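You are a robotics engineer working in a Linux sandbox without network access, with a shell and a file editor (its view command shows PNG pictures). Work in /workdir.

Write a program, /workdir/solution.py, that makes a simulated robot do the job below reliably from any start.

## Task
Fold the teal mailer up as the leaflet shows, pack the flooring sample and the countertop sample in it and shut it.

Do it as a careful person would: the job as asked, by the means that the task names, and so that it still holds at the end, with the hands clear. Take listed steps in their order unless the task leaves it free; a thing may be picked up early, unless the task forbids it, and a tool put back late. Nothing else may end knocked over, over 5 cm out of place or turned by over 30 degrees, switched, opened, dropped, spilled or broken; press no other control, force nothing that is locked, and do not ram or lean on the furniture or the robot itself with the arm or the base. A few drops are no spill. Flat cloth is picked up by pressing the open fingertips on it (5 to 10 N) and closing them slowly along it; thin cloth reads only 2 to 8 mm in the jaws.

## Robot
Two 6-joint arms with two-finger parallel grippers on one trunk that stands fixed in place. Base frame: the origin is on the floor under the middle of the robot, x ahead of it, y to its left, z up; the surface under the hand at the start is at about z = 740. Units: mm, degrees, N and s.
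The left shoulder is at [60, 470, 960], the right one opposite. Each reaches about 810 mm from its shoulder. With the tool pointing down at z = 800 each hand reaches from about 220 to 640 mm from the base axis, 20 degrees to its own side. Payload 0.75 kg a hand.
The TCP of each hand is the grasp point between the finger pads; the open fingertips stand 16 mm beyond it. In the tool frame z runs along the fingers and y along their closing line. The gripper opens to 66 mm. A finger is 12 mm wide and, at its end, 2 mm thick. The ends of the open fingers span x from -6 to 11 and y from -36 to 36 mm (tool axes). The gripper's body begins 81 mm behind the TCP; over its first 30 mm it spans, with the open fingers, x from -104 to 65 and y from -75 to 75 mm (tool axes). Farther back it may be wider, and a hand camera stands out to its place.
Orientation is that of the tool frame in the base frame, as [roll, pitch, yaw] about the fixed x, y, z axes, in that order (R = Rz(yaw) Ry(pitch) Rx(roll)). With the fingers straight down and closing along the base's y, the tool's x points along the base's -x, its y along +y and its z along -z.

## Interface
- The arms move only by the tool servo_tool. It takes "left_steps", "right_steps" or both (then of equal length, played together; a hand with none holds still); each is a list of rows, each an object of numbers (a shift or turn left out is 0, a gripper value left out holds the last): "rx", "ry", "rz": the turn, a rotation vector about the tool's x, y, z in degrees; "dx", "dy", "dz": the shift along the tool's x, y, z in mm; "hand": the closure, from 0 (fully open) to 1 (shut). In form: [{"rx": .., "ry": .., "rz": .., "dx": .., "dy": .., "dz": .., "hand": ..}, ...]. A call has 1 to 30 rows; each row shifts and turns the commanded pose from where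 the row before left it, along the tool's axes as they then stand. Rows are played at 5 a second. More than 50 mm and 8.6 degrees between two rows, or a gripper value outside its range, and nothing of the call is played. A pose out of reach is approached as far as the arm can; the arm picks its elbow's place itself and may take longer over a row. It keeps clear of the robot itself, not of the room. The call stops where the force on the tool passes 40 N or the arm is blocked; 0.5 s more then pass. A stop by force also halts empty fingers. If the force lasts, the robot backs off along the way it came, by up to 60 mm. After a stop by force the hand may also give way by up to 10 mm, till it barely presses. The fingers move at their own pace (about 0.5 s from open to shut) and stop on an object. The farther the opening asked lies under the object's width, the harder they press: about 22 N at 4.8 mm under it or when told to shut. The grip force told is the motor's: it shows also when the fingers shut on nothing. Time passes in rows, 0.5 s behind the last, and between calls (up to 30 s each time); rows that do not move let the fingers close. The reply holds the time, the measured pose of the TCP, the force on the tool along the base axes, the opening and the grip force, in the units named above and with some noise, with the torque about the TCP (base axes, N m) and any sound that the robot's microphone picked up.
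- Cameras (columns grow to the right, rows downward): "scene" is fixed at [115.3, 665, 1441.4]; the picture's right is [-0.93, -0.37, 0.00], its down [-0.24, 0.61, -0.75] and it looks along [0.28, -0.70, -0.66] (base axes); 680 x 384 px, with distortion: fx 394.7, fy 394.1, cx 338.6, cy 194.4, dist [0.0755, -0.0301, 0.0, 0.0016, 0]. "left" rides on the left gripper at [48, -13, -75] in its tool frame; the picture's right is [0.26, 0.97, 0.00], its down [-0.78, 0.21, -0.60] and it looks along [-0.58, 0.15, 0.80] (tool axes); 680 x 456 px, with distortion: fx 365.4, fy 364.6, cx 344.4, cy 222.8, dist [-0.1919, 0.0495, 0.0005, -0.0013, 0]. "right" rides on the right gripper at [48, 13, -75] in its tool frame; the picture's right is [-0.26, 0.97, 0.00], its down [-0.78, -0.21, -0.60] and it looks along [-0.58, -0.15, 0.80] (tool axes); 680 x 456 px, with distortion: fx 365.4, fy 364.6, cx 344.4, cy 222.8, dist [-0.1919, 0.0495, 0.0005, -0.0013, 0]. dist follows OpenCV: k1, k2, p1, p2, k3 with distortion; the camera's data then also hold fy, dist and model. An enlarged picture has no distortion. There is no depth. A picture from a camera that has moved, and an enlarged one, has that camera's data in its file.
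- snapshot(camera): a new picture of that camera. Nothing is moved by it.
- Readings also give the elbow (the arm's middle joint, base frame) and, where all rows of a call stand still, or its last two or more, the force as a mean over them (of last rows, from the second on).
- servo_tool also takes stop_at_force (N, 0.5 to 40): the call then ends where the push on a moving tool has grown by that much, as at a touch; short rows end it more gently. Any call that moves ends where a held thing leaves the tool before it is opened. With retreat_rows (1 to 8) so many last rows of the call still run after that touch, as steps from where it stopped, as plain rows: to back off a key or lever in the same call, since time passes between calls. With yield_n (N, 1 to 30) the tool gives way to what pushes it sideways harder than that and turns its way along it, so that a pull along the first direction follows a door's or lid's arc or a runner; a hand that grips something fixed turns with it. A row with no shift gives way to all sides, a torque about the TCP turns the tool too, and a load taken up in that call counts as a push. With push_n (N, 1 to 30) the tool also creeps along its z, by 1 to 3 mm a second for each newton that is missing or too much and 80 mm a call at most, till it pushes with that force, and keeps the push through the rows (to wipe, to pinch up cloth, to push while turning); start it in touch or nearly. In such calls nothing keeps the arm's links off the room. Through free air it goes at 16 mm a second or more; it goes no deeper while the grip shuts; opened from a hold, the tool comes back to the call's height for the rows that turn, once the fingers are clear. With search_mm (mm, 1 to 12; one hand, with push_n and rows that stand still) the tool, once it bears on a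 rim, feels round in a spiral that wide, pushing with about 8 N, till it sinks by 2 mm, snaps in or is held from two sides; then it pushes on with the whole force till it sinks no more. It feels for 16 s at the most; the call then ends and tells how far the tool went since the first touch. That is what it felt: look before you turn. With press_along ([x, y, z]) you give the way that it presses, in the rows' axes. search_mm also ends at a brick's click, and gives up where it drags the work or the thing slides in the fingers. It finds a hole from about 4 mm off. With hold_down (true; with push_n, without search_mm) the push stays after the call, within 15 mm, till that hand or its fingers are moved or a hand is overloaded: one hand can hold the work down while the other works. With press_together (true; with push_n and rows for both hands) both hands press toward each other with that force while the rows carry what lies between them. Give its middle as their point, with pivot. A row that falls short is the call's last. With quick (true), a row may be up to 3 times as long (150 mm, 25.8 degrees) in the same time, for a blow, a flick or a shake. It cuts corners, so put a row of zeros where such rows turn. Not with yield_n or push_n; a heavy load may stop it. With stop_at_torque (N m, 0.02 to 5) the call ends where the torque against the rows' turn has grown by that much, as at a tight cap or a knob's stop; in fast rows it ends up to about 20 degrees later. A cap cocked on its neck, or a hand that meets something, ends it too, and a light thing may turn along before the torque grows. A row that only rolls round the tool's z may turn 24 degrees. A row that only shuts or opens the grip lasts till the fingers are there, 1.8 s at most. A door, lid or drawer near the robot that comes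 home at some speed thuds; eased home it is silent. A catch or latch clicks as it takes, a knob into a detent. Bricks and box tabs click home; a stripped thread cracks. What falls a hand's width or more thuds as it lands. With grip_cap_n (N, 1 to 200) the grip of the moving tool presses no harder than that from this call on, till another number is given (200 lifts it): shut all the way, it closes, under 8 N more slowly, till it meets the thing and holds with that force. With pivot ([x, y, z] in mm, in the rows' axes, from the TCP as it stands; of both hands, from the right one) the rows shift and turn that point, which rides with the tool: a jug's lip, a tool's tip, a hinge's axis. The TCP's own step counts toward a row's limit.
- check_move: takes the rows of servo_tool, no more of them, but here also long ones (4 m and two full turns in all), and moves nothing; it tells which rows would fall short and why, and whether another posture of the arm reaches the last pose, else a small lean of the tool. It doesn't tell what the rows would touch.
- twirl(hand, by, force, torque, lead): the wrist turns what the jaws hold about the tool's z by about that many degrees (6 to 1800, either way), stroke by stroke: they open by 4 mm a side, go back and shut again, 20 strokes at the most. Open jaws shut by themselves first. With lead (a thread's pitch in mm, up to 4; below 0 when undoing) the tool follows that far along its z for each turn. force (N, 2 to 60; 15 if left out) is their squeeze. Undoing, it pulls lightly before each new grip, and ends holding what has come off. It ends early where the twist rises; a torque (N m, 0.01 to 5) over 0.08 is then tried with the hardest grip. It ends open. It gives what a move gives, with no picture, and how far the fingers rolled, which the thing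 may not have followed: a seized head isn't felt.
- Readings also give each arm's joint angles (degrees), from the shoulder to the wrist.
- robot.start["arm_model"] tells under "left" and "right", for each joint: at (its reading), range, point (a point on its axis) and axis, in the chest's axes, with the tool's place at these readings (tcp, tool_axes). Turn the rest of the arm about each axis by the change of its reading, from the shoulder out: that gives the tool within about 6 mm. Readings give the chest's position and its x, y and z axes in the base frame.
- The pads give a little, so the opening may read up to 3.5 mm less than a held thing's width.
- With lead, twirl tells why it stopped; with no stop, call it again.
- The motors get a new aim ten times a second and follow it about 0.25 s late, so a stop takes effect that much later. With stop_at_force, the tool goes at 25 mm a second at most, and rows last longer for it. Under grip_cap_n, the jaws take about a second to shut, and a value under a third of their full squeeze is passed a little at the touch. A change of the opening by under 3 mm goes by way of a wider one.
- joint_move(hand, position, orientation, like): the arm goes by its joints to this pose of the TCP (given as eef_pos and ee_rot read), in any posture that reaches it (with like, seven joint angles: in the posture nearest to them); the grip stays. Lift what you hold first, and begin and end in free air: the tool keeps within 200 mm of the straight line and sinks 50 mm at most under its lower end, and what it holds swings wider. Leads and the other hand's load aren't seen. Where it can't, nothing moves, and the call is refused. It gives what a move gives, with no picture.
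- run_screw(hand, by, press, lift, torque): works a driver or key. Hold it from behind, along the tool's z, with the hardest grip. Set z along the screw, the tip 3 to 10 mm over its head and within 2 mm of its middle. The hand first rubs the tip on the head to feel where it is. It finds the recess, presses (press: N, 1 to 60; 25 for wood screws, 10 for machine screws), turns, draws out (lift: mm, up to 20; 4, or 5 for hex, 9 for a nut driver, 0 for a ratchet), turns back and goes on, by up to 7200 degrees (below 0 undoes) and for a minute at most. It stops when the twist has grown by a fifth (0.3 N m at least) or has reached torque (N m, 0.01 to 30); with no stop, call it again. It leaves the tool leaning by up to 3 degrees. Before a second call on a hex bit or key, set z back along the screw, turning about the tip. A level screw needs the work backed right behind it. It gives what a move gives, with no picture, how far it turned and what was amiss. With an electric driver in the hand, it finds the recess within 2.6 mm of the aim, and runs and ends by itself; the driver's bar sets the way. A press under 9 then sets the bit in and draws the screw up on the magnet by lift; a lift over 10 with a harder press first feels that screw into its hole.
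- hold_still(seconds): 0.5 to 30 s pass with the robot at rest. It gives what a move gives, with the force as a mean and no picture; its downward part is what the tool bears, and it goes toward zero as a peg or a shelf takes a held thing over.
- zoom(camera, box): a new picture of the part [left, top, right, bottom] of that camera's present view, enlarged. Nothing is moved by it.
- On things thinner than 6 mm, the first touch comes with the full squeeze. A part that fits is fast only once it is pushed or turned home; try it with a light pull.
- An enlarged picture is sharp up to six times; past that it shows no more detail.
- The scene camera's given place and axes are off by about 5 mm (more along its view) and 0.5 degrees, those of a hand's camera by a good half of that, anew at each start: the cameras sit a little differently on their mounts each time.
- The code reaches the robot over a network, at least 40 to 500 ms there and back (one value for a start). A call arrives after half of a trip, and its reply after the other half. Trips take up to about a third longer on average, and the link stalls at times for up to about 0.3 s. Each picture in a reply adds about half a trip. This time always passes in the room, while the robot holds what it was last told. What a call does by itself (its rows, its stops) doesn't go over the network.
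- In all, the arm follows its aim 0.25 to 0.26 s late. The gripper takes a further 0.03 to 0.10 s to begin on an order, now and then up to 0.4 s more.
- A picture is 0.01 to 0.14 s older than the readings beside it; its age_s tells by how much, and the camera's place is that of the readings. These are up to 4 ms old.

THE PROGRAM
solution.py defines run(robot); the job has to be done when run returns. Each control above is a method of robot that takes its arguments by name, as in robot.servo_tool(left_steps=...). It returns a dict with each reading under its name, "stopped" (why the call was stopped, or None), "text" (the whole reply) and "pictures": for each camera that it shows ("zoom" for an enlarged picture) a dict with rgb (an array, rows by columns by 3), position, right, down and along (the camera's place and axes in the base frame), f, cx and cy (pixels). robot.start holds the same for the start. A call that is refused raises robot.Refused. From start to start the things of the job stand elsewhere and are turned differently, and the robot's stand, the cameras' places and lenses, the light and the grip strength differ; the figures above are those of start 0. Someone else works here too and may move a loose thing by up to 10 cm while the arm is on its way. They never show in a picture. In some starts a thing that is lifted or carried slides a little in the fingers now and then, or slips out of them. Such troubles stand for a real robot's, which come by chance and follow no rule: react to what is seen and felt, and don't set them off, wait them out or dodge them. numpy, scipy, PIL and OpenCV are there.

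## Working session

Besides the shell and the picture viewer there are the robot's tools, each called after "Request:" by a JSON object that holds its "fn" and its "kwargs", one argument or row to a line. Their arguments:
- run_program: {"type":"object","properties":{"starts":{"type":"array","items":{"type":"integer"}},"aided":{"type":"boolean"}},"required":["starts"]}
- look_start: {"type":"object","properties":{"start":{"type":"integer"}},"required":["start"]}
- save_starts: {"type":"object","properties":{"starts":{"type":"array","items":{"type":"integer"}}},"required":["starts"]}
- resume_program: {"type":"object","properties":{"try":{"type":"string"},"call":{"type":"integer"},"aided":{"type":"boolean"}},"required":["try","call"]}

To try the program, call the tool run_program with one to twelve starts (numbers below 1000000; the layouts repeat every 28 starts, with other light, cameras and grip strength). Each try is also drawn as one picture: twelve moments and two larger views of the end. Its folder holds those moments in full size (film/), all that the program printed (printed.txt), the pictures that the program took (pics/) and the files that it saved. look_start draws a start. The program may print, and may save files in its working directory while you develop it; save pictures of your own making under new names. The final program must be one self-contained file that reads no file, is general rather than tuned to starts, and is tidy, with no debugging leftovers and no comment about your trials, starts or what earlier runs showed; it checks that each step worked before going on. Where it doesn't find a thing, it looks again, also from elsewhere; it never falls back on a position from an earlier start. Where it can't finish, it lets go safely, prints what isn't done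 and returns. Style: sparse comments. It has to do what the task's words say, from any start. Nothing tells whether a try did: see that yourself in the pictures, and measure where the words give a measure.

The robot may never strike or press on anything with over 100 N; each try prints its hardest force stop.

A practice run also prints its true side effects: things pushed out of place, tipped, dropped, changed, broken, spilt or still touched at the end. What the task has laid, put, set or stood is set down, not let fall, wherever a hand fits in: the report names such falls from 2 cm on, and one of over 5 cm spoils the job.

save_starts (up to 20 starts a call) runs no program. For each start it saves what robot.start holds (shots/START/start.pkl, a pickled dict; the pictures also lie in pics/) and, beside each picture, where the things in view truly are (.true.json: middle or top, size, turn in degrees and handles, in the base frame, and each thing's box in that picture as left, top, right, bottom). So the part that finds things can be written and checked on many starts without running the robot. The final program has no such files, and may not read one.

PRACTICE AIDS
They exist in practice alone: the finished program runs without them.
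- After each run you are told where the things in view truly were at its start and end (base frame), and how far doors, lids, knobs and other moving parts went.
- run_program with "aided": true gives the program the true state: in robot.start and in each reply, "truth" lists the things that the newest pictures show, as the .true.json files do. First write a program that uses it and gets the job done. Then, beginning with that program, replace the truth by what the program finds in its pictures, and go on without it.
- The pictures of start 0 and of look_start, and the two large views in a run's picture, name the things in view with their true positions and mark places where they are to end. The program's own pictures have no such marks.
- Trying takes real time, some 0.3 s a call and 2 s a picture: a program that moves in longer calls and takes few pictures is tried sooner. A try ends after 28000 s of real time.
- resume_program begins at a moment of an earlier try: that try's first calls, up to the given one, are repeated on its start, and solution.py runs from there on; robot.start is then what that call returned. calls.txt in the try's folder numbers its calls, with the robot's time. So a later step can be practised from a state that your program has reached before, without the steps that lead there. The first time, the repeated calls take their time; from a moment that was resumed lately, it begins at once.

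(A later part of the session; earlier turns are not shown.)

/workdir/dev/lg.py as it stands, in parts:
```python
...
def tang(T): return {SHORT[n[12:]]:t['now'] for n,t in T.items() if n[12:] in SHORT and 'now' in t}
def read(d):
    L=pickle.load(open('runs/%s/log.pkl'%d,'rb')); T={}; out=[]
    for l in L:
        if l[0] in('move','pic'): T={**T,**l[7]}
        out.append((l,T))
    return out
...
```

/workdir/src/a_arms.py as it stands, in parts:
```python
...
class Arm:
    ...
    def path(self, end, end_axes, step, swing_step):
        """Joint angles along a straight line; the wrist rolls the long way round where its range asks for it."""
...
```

```bash
cd /workdir; cat src/b_vision.py; cat dev/over.py; cat dev/mk.py
```

```text
# ---------------------------------------------------------------- shapes

def mirrored(points):
    return [(-u, v) for u, v in points]


def symmetric(points):
    return points + mirrored(points)[::-1]


def blank():
    """The die-cut: for each panel its parent, a point on its crease, the way out from that, and its outline."""
    panels = {
        'floor': (None, None, None, symmetric([(93.3, -56.6), (93.3, 56.6)])),
        'front': ('floor', (0, -56.6), (0, -1), symmetric([(90, -121.6), (90, -56.6)])),
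        'back': ('floor', (0, 56.6), (0, 1), symmetric([(90, 56.6), (90, 121.8)])),
        'lid': ('back', (0, 121.8), (0, 1), symmetric([(81.8, 121.8), (81.8, 231)])),
        'tuck': ('lid', (0, 231), (0, 1), symmetric([(77, 231), (77, 270), (70.3, 283), (56, 290)])),
    }
    for side in NAME:
        for name, parent, crease, outline in (
            ('front ear', 'front', 90, [(90, -119), (114.5, -118.8), (140.2, -103.5), (140.2, -61), (90, -61)]),
            ('back ear', 'back', 90, [(90, 61), (140.2, 61), (140.2, 103.5), (114.5, 118.5), (90, 118.5)]),
            ('outer', 'floor', 93.3, [(93.3, -58), (158.3, -58), (158.3, 58), (93.3, 58)]),
            ('rim', ('outer', side), 158.3, [(158.3, -53.8), (165, -53.8), (165, 53.8), (158.3, 53.8)]),
            ('inner', ('rim', side), 165, [(165, -53.8), (226, -51.2), (226, 51.2), (165, 53.8)]),
            ('wing', 'lid', 81.8, [(81.8, 125), (100, 129), (122.5, 149.5), (136.5, 169), (136.5, 204), (81.8, 225)]),
        ):
            panels[name, side] = parent, (side * crease, 0), (side, 0), outline if side > 0 else mirrored(outline)[::-1]
    return panels


def placed(axes, point):
    return np.r_[np.c_[axes, point], [[0, 0, 0, 1]]]


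class Shape:
    """Flat faces with points along their edges. A state begins with x, y, z, two tilts and the yaw."""

    def __init__(self, outlines, half_thickness):
        self.outlines = [np.c_[outline, np.zeros(len(outline)), np.ones(len(outline))] for outline in outlines]
        self.half = half_thickness
        points = []
        for face, outline in enumerate(self.outlines):
            for a, b in zip(outline, np.roll(outline, -1, 0)):
                count = int(np.linalg.norm(b - a) / 6)
                points += [(face, a + (b - a) * (k + .5) / count, [*unit(b - a)]) for k in range(count)]
        self.face, self.points, self.tangents = map(np.array, zip(*points))

    @staticmethod
    def base(state):
        return placed(turn((0, 0, state[5])) @ turn((*state[3:5], 0)), state[:3])

    def edges(self, state, eye):
        """The edge points on the side that faces the eye, their tangents and the faces' normals toward the eye."""
        frames = self.frames(state)[self.face, :3]
        points = np.einsum('nij,nj->ni', frames, self.points)
        facing = np.sign(((eye - points) * frames[..., 2]).sum(1))[:, None]
        tangents = np.einsum('nij,nj->ni', frames, self.tangents) * facing
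        return points + frames[..., 2] * facing * self.half, tangents

    def covers(self, state, eye, points):
        """Whether the rays from the eye through the points meet the shape."""
        covered = np.zeros(points.shape[:-1], bool)
        for face, outline in zip(self.frames(state), self.outlines):
            origin, rays = (eye - face[:3, 3]) @ face[:3, :3], (points - eye) @ face[:3, :3]
            reach = (np.sign(origin[2]) * self.half - origin[2]) / (rays[..., 2] + 1e-9)
            sides = np.roll(outline, -1, 0) - outline
            inward = np.c_[-sides[:, 1], sides[:, 0]]
            spots = origin[:2] + rays[..., :2] * reach[..., None]
            covered |= (reach > 0) & (spots @ inward.T >= (outline[:, :2] * inward).sum(1)).all(-1)
        return covered

    def silhouette(self, state, eye):
        """The edge points on the outline as seen from the eye: their numbers, places and outward directions."""
        points, tangents = self.edges(state, eye)
        outward = np.cross(tangents, eye - points)
        outward /= np.linalg.norm(outward, axis=1)[:, None]
        covered = self.covers(state, eye, points[:, None] + outward[:, None] * np.array([2, 3.5, 6, -3])[:, None])
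        index = np.nonzero(~covered[:, :3].any(1) & covered[:, 3])[0]
        return index, points[index], outward[index]


class Mailer(Shape):
    """The state goes on with the angle of each crease."""
    colour, blur = 'teal', 1.6

    def __init__(self):
        self.panels = blank()
        self.index = {name: 5 + k for k, name in enumerate(self.panels) if k}
        super().__init__([panel[3] for panel in self.panels.values()], 1.5)

    def frames(self, state):
        frames = {'floor': self.base(state) @ placed(np.eye(3), 1.5 * UP)}
        for name, (parent, crease, out, _) in list(self.panels.items())[1:]:
            fold = turn(np.array([out[1], -out[0], 0]) * state[self.index[name]])
            crease = np.array([*crease, 0])
            frames[name] = frames[parent] @ placed(fold, crease - fold @ crease)
        return np.array(list(frames.values()))


class Block(Shape):
    """A sample, known by its top face."""
    colour, blur = 'warm', 3

    def __init__(self, name, length, width, height):
        self.name, self.length, self.width, self.height = name, length, width, height
        super().__init__([symmetric([(length / 2, -width / 2), (length / 2, width / 2)])], 0)

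    def frames(self, state):
        return (self.base(state) @ placed(np.eye(3), self.height * UP))[None]


MAILER = Mailer()
SAMPLES = {RIGHT: Block('flooring sample', 100, 48, 16), LEFT: Block('countertop sample', 85, 52, 17)}


# ---------------------------------------------------------------- pictures

class View:
    """A picture with its camera's pose, its colour maps and a mask of what the robot leaves clear."""

    def __init__(self, picture, arms, side, calibration):
        self.side = side
        u, _, vt = np.linalg.svd(np.c_[picture['right'], picture['down'], picture['along']])
        self.read_pose = placed(u @ vt, picture['position'])
        self.q = arms[side].q.copy() if side else None
        self.focal = np.array([picture['f'], picture.get('fy', picture['f'])])
        self.centre = np.array([picture['cx'], picture['cy']])
        self.dist = picture.get('dist', np.zeros(5))
        self.pose = self.corrected(calibration)
        red, green, blue = cv2.GaussianBlur(picture['rgb'].astype(np.float32), (0, 0), .8).transpose(2, 0, 1) + 6
        cast = np.median(np.clip(red / blue, .75, 1.15)[green < 1.25 * red])
        self.maps = {'teal': np.clip((np.log(green / red) - .22) / .36, 0, 1),
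                     'warm': np.clip(6 * (red - 1.12 * cast * blue) / np.percentile(green, 80), 0, 2)}
        self.clear = np.ones(red.shape, np.float32)
        spheres = np.r_[arms[LEFT].spheres(), arms[RIGHT].spheres()]
        pixels, scale = self.project(spheres[:, :3])
        for pixel, radius, k in zip(pixels, spheres[:, 3], scale):
            if 0 < k < self.focal[0] / (radius + 20):
                cv2.circle(self.clear, tuple(np.round(pixel).astype(int)), int(1.1 * k * radius + 2), 0, -1)

    def corrected(self, calibration):
        """The camera's true pose, given the errors of its mount and then those of its arm's joints."""
        mount = placed(turn(calibration[3:6]), calibration[:3])
        if not self.side:
            return self.read_pose @ mount
        read, true = (placed(*forward(self.side, q)[::-1]) for q in (self.q, self.q + calibration[6:12]))
        true[:3, 3] += base_shift(self.side, calibration[6:12], calibration[12:])
        return true @ np.linalg.inv(read) @ self.read_pose @ mount

    @property
    def eye(self):
        return self.pose[:3, 3]

    def project(self, points, pose=None):
        """The pixels of points, and the pixels per mm there (0 for points far outside the view)."""
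        pose = self.pose if pose is None else pose
        local = (points - pose[:3, 3]) @ pose[:3, :3]
        depth = np.maximum(local[..., 2], 1)
        x, y = np.clip(local[..., 0] / depth, -1.7, 1.7), np.clip(local[..., 1] / depth, -1.7, 1.7)
        k1, k2, p1, p2, _ = self.dist
        r2 = x * x + y * y
        gain = 1 + k1 * r2 + k2 * r2 * r2
        x, y = x * gain + 2 * p1 * x * y + p2 * (r2 + 2 * x * x), y * gain + p1 * (r2 + 2 * y * y) + 2 * p2 * x * y
        return np.stack([x, y], -1) * self.focal + self.centre, self.focal[0] / depth * (r2 < 2.8) * (depth > 1)

    @staticmethod
    def sample(image, pixels):
        pixels = pixels.astype(np.float32)
        return cv2.remap(image, pixels[..., 0], pixels[..., 1], cv2.INTER_LINEAR)

    def contrast(self, colour, inside, outside):
        """How much more of the colour there is at the inner points than at the outer ones, where both are clear."""
        pixels = self.project(inside)[0], self.project(outside)[0]
        clear = (self.sample(self.clear, pixels[0]) * self.sample(self.clear, pixels[1])) > .99
        rise = (PLATE_TOP - outside[..., 2]) / (self.eye[2] - outside[..., 2])
        clear &= (rise < 0) | (outside[..., 0] + rise * (self.eye[0] - outside[..., 0]) > PLATE_EDGE)
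        return (self.sample(self.maps[colour], pixels[0]) - self.sample(self.maps[colour], pixels[1])) * clear, clear

    def overlap(self, shape, state):
        """The area of the shape's picture that has its colour, less the area that has not, in square mm."""
        pixels, scale = self.project(shape.edges(state, self.eye)[0])
        mask = np.zeros(self.clear.shape, np.uint8)
        for face in range(len(shape.outlines)):
            cv2.fillPoly(mask, [np.round(8 * pixels[shape.face == face]).astype(np.int32)], 1, shift=3)
        return (mask * self.clear * (2 * self.maps[shape.colour] - 1)).sum() / max(scale.mean(), .3) ** 2

    def match(self, shape, state, radius):
        """Looks across the outline for the colour's edge, up to radius away."""
        index, points, outward = shape.silhouette(state, self.eye)
        if not len(index):
            return Match(self, index, np.zeros((0, 2)), np.zeros((0, 2)), 0)
        offsets = np.linspace(-radius, radius, 33)
        width = np.maximum(radius / 6, shape.blur / np.maximum(self.project(points)[1], .1))[:, None, None]
        line = points[:, None] + outward[:, None] * offsets[:, None]
        contrast, clear = self.contrast(shape.colour, line - outward[:, None] * width, line + outward[:, None] * width)
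        best = (contrast * (1 - .4 * (offsets / radius) ** 2)).argmax(1)
        rows = np.arange(len(index))
        seen = clear[:, 8:25].all(1)
        found = seen & (contrast[rows, best] > .35) & (best % 32 > 0)
        points, outward = line[rows, best][found], outward[found]
        pixels = self.project(points)[0]
        along = self.project(points + shape.edges(state, self.eye)[1][index[found]])[0] - pixels
        normals = along[:, ::-1] * [1, -1]
        normals /= ((self.project(points + outward)[0] - pixels) * normals).sum(1)[:, None]
        return Match(self, index[found], pixels, normals, seen.sum())


class Match(namedtuple('Match', 'view index pixels normals tried')):
    """Edge points of a shape found in a view."""

    def misses(self, shape, state, pose=None):
        points = shape.edges(state, self.view.eye)[0][self.index]
        return ((self.view.project(points, pose)[0] - self.pixels) * self.normals).sum(1)


def solve(misses, start, prior, spread, scale, rounds=2):
    """Robust least squares with a Gaussian prior."""
    x, free = start.copy(), np.nonzero(spread)[0]
    for _ in range(rounds):
        miss = misses(x)
        slopes = np.array([misses(x + .02 * np.eye(len(x))[k]) - miss for k in free]).T / .02
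        weights = .15 / (scale ** 2 + miss ** 2)
        information = slopes.T * weights @ slopes + np.diag(spread[free] ** -2.0)
        x[free] -= np.linalg.solve(information, slopes.T @ (weights * miss) + (x - prior)[free] / spread[free] ** 2)
    return x


Fit = namedtuple('Fit', 'state hits share matches')


def track(shape, views, prior, spread, radii=(14, 9, 6, 4, 3)):
    """Fits the shape's outline to the colour edges near it."""
    state = prior
    for radius in radii:
        matches = [view.match(shape, state, radius) for view in views]
        state = solve(lambda x: np.concatenate([m.misses(shape, x) for m in matches]), state, prior, spread, max(1, radius / 3))
    hits = sum((np.abs(m.misses(shape, state)) < 2.5).sum() for m in matches)
    return Fit(state, hits, hits / max(1, sum(m.tried for m in matches)), matches)


def search(shape, views, state, shifts, turns, margin):
    """The state, among those shifted and turned on the table, whose outline has the colour inside and not outside."""
    best = -np.inf, state
    for angle in turns:
        turned = state + np.eye(len(state))[5] * angle
        scores = np.zeros(len(shifts))
        for view in views:
            _, points, outward = shape.silhouette(turned, view.eye)
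            keep = slice(None, None, 1 + len(points) // 90)
            points, outward = points[keep] + shifts[:, None], outward[keep] * margin
            contrast, clear = view.contrast(shape.colour, points - outward, points + outward)
            scores += (np.minimum(contrast, 1) - .3 * clear).mean(1)
        if scores.max() > best[0]:
            best = scores.max(), turned + np.r_[shifts[scores.argmax()], np.zeros(len(state) - 3)]
    return best[1]


def grid(reach_x, reach_y, step):
    x, y = np.meshgrid(np.arange(-reach_x, reach_x + 1, step), np.arange(-reach_y, reach_y + 1, step))
    return np.c_[x.ravel(), y.ravel(), np.zeros(x.size)]


# ================= development overlay =================
import pickle,time,traceback,sys,zlib,base64
np.set_printoptions(precision=1,suppress=True,linewidth=200)
LOG=[]; DRY=False; RESUME=None; FIRST=0; LAST=99
class Spy:
    """counts calls, logs the truth, hides it from the program"""
    def __init__(s,robot):
        s.r=robot; s.start=robot.start; s.Refused=robot.Refused; s.n=0; s.moved=0; s.t=robot.start.get('t',0); s.T={}; s.job=None; s.see(robot.start)
    def see(s,r):
        s.t=r.get('t',s.t); s.T={t['name']:t for t in r.get('truth') or []}
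    def where(s):
        f=sys._getframe(2); o=[]
        while f and f.f_code.co_name!='run': o.append((f.f_code.co_name,f.f_lineno)); f=f.f_back
        return o[::-1]
    def __getattr__(s,name):
        def call(**k):
            try: r=getattr(s.r,name)(**k)
            except s.Refused as e: s.n+=1; LOG.append(('refused',s.n,str(e),s.where())); raise
            s.n+=1; s.see(r); j=s.job
            if not j or DRY: return r
            if name in('snapshot','zoom'):
                p=dict(next(iter(r['pictures'].values()))); p['rgb']=cv2.imencode('.jpg',p['rgb'],[1,93])[1]
                LOG.append(('pic',s.n,k['camera'],p,{h:(a.q.copy(),a.gap) for h,a in j.arms.arm.items()},j.state.copy(),{k:v.copy() for k,v in j.calibration.items()},s.T,s.where()))
            else:
                if name=='servo_tool': s.moved=s.n
                for a in j.arms.arm.values(): a.read(r)
                LOG.append(('move',s.n,s.t,name,[h for h in NAME if NAME[h]+'_steps' in k],{h:(a.point,a.goal,a.axes,a.gap,np.array(r[a.name+'_contact_force']),a.q.copy(),a.shift.copy()) for h,a in j.arms.arm.items()},j.state.copy(),s.T,s.where(),r.get('stopped'),r.get('heard'),r['text'] if r.get('stopped') or 'reach' in r['text'] else ''))
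            return r
        return call
def dump(j):
    sc=dict(vars(j.scene),maps=None,clear=np.zeros(j.scene.clear.shape,bool))
    return base64.b85encode(zlib.compress(pickle.dumps(({k:v for k,v in vars(j).items() if k not in('robot','arms','scene')},{h:dict(vars(a),command=tuple(a.command)) for h,a in j.arms.arm.items()},sc))))
def restore(spy):
    spy.n,blob=RESUME; V,A,sc=pickle.loads(zlib.decompress(base64.b85decode(blob))); j=Job.__new__(Job); vars(j).update(V); j.robot=spy; j.arms=Arms(spy); j.scene=View.__new__(View); vars(j.scene).update(sc)
    for h,a in j.arms.arm.items(): vars(a).update(A[h]); a.command=Row(*a.command); DRY or a.read(spy.start)
    return j
_fit=Sight.fit; _sample=Sight.fit_sample; _init=Failed.__init__
def fit(s,*a):
    f=_fit(s,*a); LOG.append(('fit',s.robot.n,f.state.copy(),0,f.hits,f.share,[(len(m.index),m.tried) for m in f.matches])); return f
def fit_sample(s,shape,*a):
    f=_sample(s,shape,*a); LOG.append(('sample',s.robot.n,shape.name,(a[1] if f is None else f).copy(),int(f is not None),0)); return f
def init(s,why): _init(s,why); LOG.append(('failed',SPY[0].n,why)); DRY and DRY.failed(why)
Sight.fit=fit; Sight.fit_sample=fit_sample; Failed.__init__=init; SPY=[]
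def run(robot):
    t0=time.time(); spy=robot if isinstance(robot,Spy) else Spy(robot); SPY.append(spy); name=''
    try:
        j=spy.job=restore(spy) if RESUME else Job(spy)
        for k,(name,step) in list(enumerate(j.steps()))[FIRST:LAST+1]:
            LOG.append(('step',spy.n,k,name,spy.moved,dump(j))); step()
            if DRY: DRY.report(name)
        LOG.append(('step',spy.n,k+1,'end',spy.moved,dump(j)))
    except Failed as e:
        print('FAILED',name,e)
        if DRY: raise
    except Exception as e:
        print('CRASH',repr(e),[(f.name,f.lineno) for f in traceback.extract_tb(e.__traceback__)][1:])
        if DRY: raise
    finally:
        print('real',round(time.time()-t0),'t',round(spy.t))
        if not DRY: pickle.dump(LOG,open('log.pkl','wb'))
"""mk.py [last step] | mk.py first last try [extra.py]: builds solution.py with the overlay"""
import sys,os,pickle
a=sys.argv[1:]; s=''.join(open('src/'+f).read() for f in sorted(os.listdir('src')) if f.endswith('.py'))
if a==['final']: open('solution.py','w').write(s); sys.exit()
s+=open('dev/over.py').read()
if len(a)==1: s+='LAST=%s\n'%a[0]
if len(a)>2:
    l=[l for l in pickle.load(open('runs/%s/log.pkl'%a[2],'rb')) if l[0]=='step' and l[2]==int(a[0])][0]
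    s+='FIRST=%s; LAST=%s; RESUME=%r\n'%(a[0],a[1],(l[4],l[5])); print('resume',a[2],'call',l[4])
    for f in a[3:]: s+=open(f).read()
open('solution.py','w').write(s)
```

```bash
cd /workdir; cat dev/dry2.py; cat dev/lg.py; ls runs | tail -12
```

```text
"""python3 dev/dry2.py [start]: run solution.py on a kinematic fake; prints the least margins per step"""
import sys,pickle,numpy as np,builtins
sys.path.insert(0,'.'); import solution as S
from scipy.spatial.transform import Rotation as Rot
st=pickle.load(open('shots/%s/start.pkl'%(sys.argv[1:] or ['4'])[0],'rb'))
RANGE={s:np.delete(np.array(st['arm_model'][h]['range']),2,0) for s,h in S.NAME.items()}
def grid(x,y,z): return np.array([[a,b,c] for a in np.linspace(*x) for b in np.linspace(*y) for c in np.linspace(*z)])
BODY=np.r_[grid((-18,21,3),(-75,75,9),(-105,-72,3)),grid((-104,-38,4),(-25,25,3),(-140,-100,2)),grid((40,65,2),(-10,10,2),(-92,-68,2)),grid((-40,40,3),(-35,35,3),(-230,-111,5))]
FING=np.array([[x*t+5.5*(1-t),s*(33+30*t),16-68*t] for t in np.linspace(0,1,8) for x in(-25,31) for s in(1,-1)])
LIM=dict(reach=25,dq=5,lim=12,q5=15,low=35,plate=20,hands=35,row=0,far=20)
class Fake:
    class Refused(Exception): pass
    def __init__(s): s.start=dict(st); s.cmd=None; s.m={}; s.t=0; s.t0=0; s.cap=False
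    def note(s,k,v):
        if v<s.m.get(k,(1e9,))[0]: s.m[k]=(v,'%s:%d'%[w for w in spy.where() if w[1]>LINE and w[0] not in('call','<lambda>','servo_tool')][-1])
    def attach(s):
        if s.cmd is None: A=spy.job.arms; s.cmd={k:A[k].command[:2] for k in S.NAME}; s.q={k:A[k].q.copy() for k in S.NAME}; s.g={k:0 for k in S.NAME}
    def reply(s):
        if spy.job is None: return dict(pictures=st['pictures'])
        s.attach(); r=dict(heard='click',t=s.t,stopped=None,text='t:',pictures={**st['pictures'],'zoom':st['pictures']['scene']})
        for k,h in S.NAME.items():
            p,R=S.forward(k,s.q[k]); r[h+'_eef_pos']=p; r[h+'_ee_rot']=Rot.from_matrix(R).as_euler('xyz',degrees=True); r[h+'_joint angles']=np.insert(s.q[k],2,0); r[h+'_contact_force']=np.zeros(3); r[h+'_finger_gap']=66*(1-s.g[k]) if s.g[k]<1 else 60. if s.cap else 49. if any(w[0] in('pack','make_room') for w in spy.where()) else 2.
        return r
    def servo_tool(s,left_steps=None,right_steps=None,**kw):
        s.attach(); s.cap=kw.get('grip_cap_n',200)<20; W={k:w for k,w in ((-1,left_steps),(1,right_steps)) if w}; s.t+=.7
        for i in range(len(next(iter(W.values())))):
            s.t+=.2
            for k,w in W.items():
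                h=S.NAME[k][0]; r=w[i]; p,R=s.cmd[k]; d=np.array([r[x] for x in ('dx','dy','dz')]); t=np.array([r[x] for x in ('rx','ry','rz')])
                s.note('row',min(50-np.linalg.norm(d),(8.6-np.linalg.norm(t))*5))
                p=p+R@d; R=R@S.turn(t); s.cmd[k]=(p,R); s.g[k]=r['hand']; a=spy.job.arms[k]
                s.note(h+'reach',603-np.linalg.norm(p-R[:,2]*199.8-S.shoulder(k)))
                q=S.inverse(k,p,R,s.q[k]); s.note(h+'dq',25-np.abs(q-s.q[k]).max()); lim=np.minimum(q-RANGE[k][:,0],RANGE[k][:,1]-q); s.note(h+'lim%d'%(lim.argmin()+1),lim.min()); s.note(h+'q5',abs(q[4]))
                g=S.gravity(q); q=q+S.SAG*g-a.slack*(S.FRICTION+.1*abs(g))-a.load; P,Q=a.pose(q)
                if P[2]<740: q=a.joints(P+[0,0,740-P[2]],Q,q)
                s.q[k]=q
            B={}
            for k in S.NAME:
                h=S.NAME[k][0]; p,R=S.forward(k,s.q[k]); B[k]=p+BODY@R.T; s.note(h+'far',610-(B[k][:,0]-.25*(B[k][:,2]-740)).max())
                s.note(h+'low',B[k][:,2].min()-740); p,R=s.cmd[k]; K=p+np.r_[BODY,FING]@R.T; s.note(h+"plate",np.maximum(K[:,0]-175,K[:,2]-830).min())
            s.note('hands',np.linalg.norm(B[1][:,None]-B[-1],axis=2).min())
        return s.reply()
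    def joint_move(s,**k): return s.reply()
    def hold_still(s,seconds): s.t+=seconds; return s.reply()
    def zoom(s,**k): return s.reply()
    snapshot=zoom
    def failed(s,why): builtins.print('   Failed:',why,spy.where()[-4:])
    def report(s,name):
        builtins.print(name,'..%d %.0fs'%(spy.n,s.t-s.t0),' '.join('%s=%.0f@%s'%(k,*v) for k,v in s.m.items() if v[0]<[x for j,x in LIM.items() if j in k][0])); s.m={}; s.t0=s.t

import json,glob
T={}
for p in glob.glob('shots/%s/pics/*.true.json'%(sys.argv[1:] or ['4'])[0]):
    t=json.load(open(p)); T.update({x['name']:x for x in (t if isinstance(t,list) else t.get('things',t))})
LINE=S.Sight.__init__.__code__.co_firstlineno
def look(s,*guesses):
    for g in guesses: s.state=S.bent(s.state,g[0])
    return 0
def calibrate(s):
    m=T['teal mailer']; s.state[[0,1,5]]=*m['centre'][:2],m['yaw']; s.rest(-1,1); s.tour()
S.Sight.outline=lambda s,v:S.Fit(s.state,0,0,0,0); S.Sight.look=look; S.Sight.calibrate=calibrate; S.Sight.view=lambda s,c:getattr(s,'scene',None) or S.View(st['pictures']['scene'],s.arms,0,np.zeros(6)); S.Sight.zoomed=lambda *a:None
S.search=lambda shape,*a:np.r_[T[shape.name]['centre'][:2],740,0,0,T[shape.name]['yaw']]
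S.Sight.fit_sample=lambda s,shape,v,state:S.Fit(state,0,100*(len(v)==1 and 'grasp' in str(spy.where()) or len(v)>2),1,0)
f=Fake(); spy=S.Spy(f); S.DRY=f; S.run(spy)
"""lg.py RUN [s] : steps+events | lg.py RUN m lo hi : moves | lg.py RUN f lo hi : fits"""
import sys,pickle,glob,numpy as np
NAME={1:'right',-1:'left'}
SHORT={'front wall':'front','back wall':'back','lid':'lid','tuck flap':'tuck'}
for s_,w_ in NAME.items(): SHORT.update({w_+' front ear':('front ear',s_),w_+' back ear':('back ear',s_),w_+' outer wall':('outer',s_),w_+' wall top':('rim',s_),w_+' inner wall':('inner',s_),w_+' lid wing':('wing',s_)})
ORDER=['front','back','lid','tuck']+[(n,s) for s in (1,-1) for n in('front ear','back ear','outer','rim','inner','wing')]
def tag(k): return k[0] if isinstance(k,str) else 'LR'[k[1]>0]+''.join(w[0] for w in k[0].split())
def tang(T): return {SHORT[n[12:]]:t['now'] for n,t in T.items() if n[12:] in SHORT and 'now' in t}
def read(d):
    L=pickle.load(open('runs/%s/log.pkl'%d,'rb')); T={}; out=[]
    for l in L:
        if l[0] in('move','pic'): T={**T,**l[7]}
        out.append((l,T))
    return out
def pose(T):
    m=T.get('teal mailer'); return 'M%.0f,%.0f,%.0f/%.0f/%.0f'%(*m['centre'],m['yaw'],m['tilt']) if m else 'M?'
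def local(T,p):
    m=T['teal mailer']; a=np.radians(m['yaw']); d=p-[*m['centre'][:2],740]; return np.array([d[0]*np.cos(a)+d[1]*np.sin(a),-d[0]*np.sin(a)+d[1]*np.cos(a),d[2]])
def elocal(st,p,rel=False):
    a=np.radians(st[5]); d=p-(0 if rel else np.r_[st[:2],740]); return np.array([d[0]*np.cos(a)+d[1]*np.sin(a),-d[0]*np.sin(a)+d[1]*np.cos(a),d[2]])
def place(w): return '>'.join(n for n,_ in w if n not in('<lambda>','until','action','go','together','play','call','view','zoomed','<listcomp>'))[-42:]
f3=lambda v:'%.0f,%.0f,%.0f'%tuple(v)
def changed(T,last):
    A=tang(T); s=' '.join('%s=%.0f'%(tag(k),A[k]) for k in ORDER if k in A and abs(A[k]-last.get(k,0))>=1); last.update({k:v for k,v in A.items() if abs(v-last.get(k,0))>=1}); return s
if __name__=='__main__':
  for d in sorted(glob.glob('runs/'+sys.argv[1])):
    d=d[5:]; mode=(sys.argv[2:] or 's')[0]; lo,hi=map(int,(sys.argv[3:]+['0','9999'])[:2] if len(sys.argv)!=4 else (sys.argv[3],9999)); last={}; print('==',d); t=0; g=None; w=[]
    for l,T in read(d):
        if l[0]=='move': t=l[2]
        if l[0] in('move','pic'): w=l[8]
        if l[0]=='fit' and g is None and 'teal mailer' in T: m=T['teal mailer']; g=l[2][[0,1,5]]-[*m['centre'][:2],m['yaw']]
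        if not lo<=l[1]<=hi: continue
        if l[0]=='step': print('%d t%.0f %s %s -> [%d %s]'%(l[1],t,pose(T),changed(T,last) if mode=='s' else '',l[2],l[3]))
        elif l[0] in('failed','refused'): print('  ',l[1],'!!',l[2][:90],place(w))
        elif l[0]=='move':
            if mode=='m':
                print(l[1],place(l[8])[-22:],*['%s(%s e%s F%s g%.1f)'%('LR'[h>0],f3(elocal(l[6],a[0])),f3(elocal(l[6],a[0]-a[1],1)),f3(elocal(l[6],a[4],1)),a[3]) for h,a in l[5].items() if h in l[4] or 'both' in sys.argv],pose(T),changed(T,last),l[9] or '',l[10] or '')
            elif l[10] or l[9] and 'held' not in l[9]: print('  ',l[1],place(l[8]),l[10] or '',(l[9] or '')[:60])
        elif l[0]=='fit' and mode in 'fe':
            m=T.get('teal mailer'); A=tang(T); e=l[2][[0,1,5]]-[*m['centre'][:2],m['yaw']]-g; bad=['%s %.0f/%.0f'%(tag(k),l[2][6+i],A[k]) for i,k in enumerate(ORDER) if k in A and abs(l[2][6+i]-A[k])>(4 if mode=='f' else 10)]
            if mode=='f' or bad or np.abs(e).max()>3: print('  ',l[1],place(w)[-26:],'%.1f,%.1f,%.1f'%tuple(e),'hits %d %.2f'%l[4:6],*bad)
        elif l[0]=='sample' and mode in 'fes':
            s=T.get(l[2]); print('  ',l[1],l[2][:5],place(w)[-12:],f3(l[3][[0,1,5]]),'true',s and f3([*s['centre'][:2],s['yaw']]),l[4],'%.2f'%l[5])
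077_start17
077_start19
077_start26
077_start4
077_start5
077_start6
077_start9
078_start10
078_start17
078_start22
078_start25
078_start4
```

```bash
cd /workdir; python3 dev/lg.py '078_start22' s | head -60; cat dev/pv.py; cat dev/base.py
```

```text
== 078_start22
1 t0 M?  -> [0 finding the mailer]
53 t94 M387,-100,741/-127/0  -> [1 making room]
   56 floor >find_sample 373,-357,79 true 377,-360,-101 53 0.55
   58 floor >find_sample 374,-356,79 true 377,-360,-101 128 0.58
   60 floor >find_sample 374,-356,79 true 377,-360,-101 146 0.59
   64 floor >find_sample 366,242,90 true 377,-360,-101 0 0.00
   66 floor >find_sample 364,246,92 true 377,-360,-101 45 0.96
   68 floor e_room>grasp 363,245,92 true 377,-360,-101 65 0.53
   68 !! the flooring sample was moved make_room>grasp
   74 floor >find_sample 373,-357,79 true 377,-360,-101 45 0.47
   76 floor >find_sample 374,-355,79 true 377,-360,-101 115 0.53
   78 floor >find_sample 374,-355,79 true 377,-360,-101 139 0.56
   82 floor >find_sample 217,494,4 true 377,-360,-101 32 0.89
   86 count >find_sample 366,248,90 true 365,251,93 0 0.00
   88 count >find_sample 365,254,92 true 365,251,93 47 1.00
   90 count e_room>grasp 364,253,92 true 365,251,93 113 1.00
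   95 !! the countertop sample is not in the fingers make_room>grasp>grip
   101 count >find_sample 390,307,91 true 390,303,91 64 1.00
   103 count e_room>grasp 390,306,91 true 390,303,91 113 1.00
122 t335 M387,-100,741/-127/0  -> [2 right back ear]
   131 fold_back_ear>drag>slide  stopped in row 7 (right hand): the force on the tool passed 
   133 !! an arm was stopped: stopped in row 7 (right hand): the force on the tool passed its limit  fold_back_ear>drag>slide>halt>sync
233 t534 M317,5,742/-92/0 Rbe=102 -> [3 left back ear]
267 t605 M321,-7,742/-94/0 Lbe=102 -> [4 front wall]
331 t741 M349,35,741/-51/0 f=85 Rfe=-4 Lfe=-4 -> [5 right front ear]
   340 fold_front_ear>drag>slide  stopped in row 5 (left hand): the force on the tool passed i
   342 !! an arm was stopped: stopped in row 5 (left hand): the force on the tool passed its limit a fold_front_ear>drag>slide>halt>sync
   359 fold_front_ear>drag>slide  stopped in row 9 (left hand): the force on the tool passed i
   361 !! an arm was stopped: stopped in row 9 (left hand): the force on the tool passed its limit a fold_front_ear>drag>slide>halt>sync
430 t919 M324,-1,742/-86/0 Rfe=101 Lr=1 -> [6 left front ear]
448 t968 M324,-3,742/-87/0 Lfe=101 -> [7 prying the right side flap]
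504 t1070 M320,10,742/-90/0 Ri=16 -> [8 prying the left side flap]
524 t1111 M321,-3,742/-89/0 Lr=-0 Li=10 -> [9 back wall]
554 t1170 M311,20,741/-75/0 b=92 Lbe=91 -> [10 leaning the lid back]
562 t1195 M311,19,741/-75/0 l=-34 t=-2 -> [11 right side wall]
   580 fold_right_side>fold_side>roll_side click, click 
589 t1288 M308,19,741/-76/0 b=88 Rfe=90 Rbe=90 Ro=90 Rr=94 Ri=86 Lbe=93 -> [12 left side wall]
   617 fold_left_side>fold_side>roll_side  stopped in row 19 (left hand): the force on the tool passed 
   619 !! an arm was stopped: stopped in row 19 (left hand): the force on the tool passed its limit  ld_left_side>fold_side>roll_side>halt>sync
   634 fold_left_side>fold_side>roll_side click, click 
654 t1458 M339,2,741/-90/0 b=85 Rr=92 Ri=87 Lfe=90 Lbe=90 Lo=90 Lr=92 Li=87 -> [13 packing the samples]
   656 floor pack>grasp 218,496,-0 true 377,-360,-101 36 0.31
   656 !! the flooring sample was moved pack>grasp
   662 floor >find_sample 373,-357,78 true 377,-360,-101 43 0.45
   664 floor >find_sample 374,-355,78 true 377,-360,-101 140 0.64
   666 floor >find_sample 373,-355,78 true 377,-360,-101 164 0.66
   670 floor >find_sample 384,308,-0 true 377,-360,-101 34 0.65
   672 floor >find_sample 384,308,-0 true 377,-360,-101 92 0.60
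   674 floor >find_sample 399,308,0 true 377,-360,-101 142 0.69
   675 !! the flooring sample was not found pack>locate>find_sample>rest
"""pv.py RUN n1,n2,.. [map] [width]: pictures with the outline of the next fit"""
exec(open('dev/base.py').read())
from PIL import Image
def pics(spec,mode='',W=660,cols=3):
    out=[]
    for run,ns in spec:
        A,P=load('runs/'+run); L=pickle.load(open('runs/%s/log.pkl'%run,'rb'))
        for n in ns:
            l=[p for p in P if p[1]>=n][0]; v=mkview(A,l); F=[f for f in L if f[0] in('fit','sample') and f[1]>=l[1]]; F=[f for f in F if f[1]==F[0][1]]; f=max(F,key=lambda f:f[4])
            shape,st=(MAILER,f[2]) if f[0]=='fit' else ([s for s in SAMPLES.values() if s.name==f[2]][0],f[3])
            im=v.rgb.copy() if mode in('','raw') else np.repeat(np.clip(v.maps[mode]*255,0,255).astype(np.uint8)[...,None],3,2)
            if mode!='raw':
                im[v.clear<.5]//=2; i,p,o=shape.silhouette(st,v.eye); m=v.match(shape,st,4)
                for k,q in zip(i,v.project(p)[0]): cv2.circle(im,tuple(np.round(q).astype(int)),1,(255,255,0) if k in m.index else (255,0,0),-1)
            im=cv2.resize(im,(W,int(im.shape[0]*W/im.shape[1])),interpolation=cv2.INTER_AREA)[:int(W*.68)]; im=np.pad(im,((0,int(W*.68)-len(im)),(0,0),(0,0))); cv2.putText(im,'%s %d'%(run[4:],l[1]),(4,16),0,.55,(255,0,0),2); out.append(im)
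    out+=[out[0]*0]*(-len(out)%cols); Image.fromarray(np.vstack([np.hstack(out[i:i+cols]) for i in range(0,len(out),cols)])).save('dev/t.png')
if __name__=='__main__':
    a=[x for x in sys.argv[1:] if x not in('raw','teal','warm')]; pics([(r,list(map(int,n.split(',')))) for r,n in zip(a[::2],a[1::2])],([x for x in sys.argv if x in('raw','teal','warm')]+[''])[0])
import sys,pickle,json,glob,time,os
exec(''.join(open('src/'+f).read() for f in sorted(os.listdir('src')) if f.endswith('.py')))
np.set_printoptions(precision=1,suppress=True,linewidth=200)
class R: pass
def load(d):
    L=pickle.load(open(d+'/log.pkl','rb')); r=R(); r.start=pickle.load(open('shots/4/start.pkl','rb')); A=Arms(r); return A,[l for l in L if l[0]=='pic']
def mkview(A,l,cal=None):
    _,n,cam,p,Q,state,C,T=l[:8]; C=cal or C; p=dict(p); p['rgb']=cv2.imdecode(p['rgb'],1); s={'scene':0,'left':-1,'right':1}[cam]
    for h in Q: A[h].q,A[h].gap=Q[h][:2]; A[h].offsets=C[h][6:12]; A[h].shift=base_shift(h,C[h][6:12],C[h][12:])
    v=View(p,A,s,C[s]); v.rgb=p['rgb']; v.T=T; v.n=n; return v
```

```bash
cd /workdir; cat > dev/w1.py <<'E'
import sys,glob,numpy as np
sys.path.insert(0,'dev'); from lg import *
for d in sorted(glob.glob('runs/078_*')):
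    d=d[5:]; o=[]
    for l,T in read(d):
        if l[0]=='fit':
            A=tang(T)
            if A.get('front',0)>60: o.append('%d:%.0f/%.0f'%(l[1],l[2][6],A['front']))
    print(d,*o[:30])
E
python3 dev/w1.py
```

```text
078_start10
078_start17 300:90/89 304:91/89 315:90/89 315:90/89 319:90/89 329:90/89 333:90/89 349:90/89 353:90/89 364:90/89 368:90/89 382:91/89 386:91/89 402:91/89 406:92/89 422:91/89 426:91/89 440:91/89 444:91/89 458:91/89 462:91/89 477:91/89 481:91/89 496:91/89
078_start22 331:86/85 335:86/85 350:85/84 354:85/84 369:88/84 369:85/84 373:85/84 383:85/84 387:85/84 397:84/84 401:84/84 412:84/84 416:85/84 430:85/85 434:86/85 448:86/85 452:86/85 468:86/85 472:86/85 483:86/85 487:86/85 504:86/85 508:86/85 524:86/85 528:86/85 542:90/89 551:92/90 562:92/85 572:91/85 589:91/85
078_start25 224:87/87 228:85/87 239:82/86 239:87/86 243:87/86 254:87/86 258:87/86 272:88/87 276:88/87 290:89/87 294:89/87 310:89/87 314:89/87 331:89/87 335:89/87 349:92/91 360:93/91 371:92/87 384:92/87 398:91/86 412:91/87 426:91/87 440:89/87 454:88/87
078_start4 251:87/86 255:88/86 266:88/86 270:87/86 281:87/86 285:87/86 299:88/87 303:88/87 317:89/87 321:89/87 338:89/87 342:88/87 358:89/87 362:88/87 376:91/89 387:92/90 398:92/87 409:92/87 425:92/87 437:91/87 451:91/85 465:91/84 479:91/83
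```

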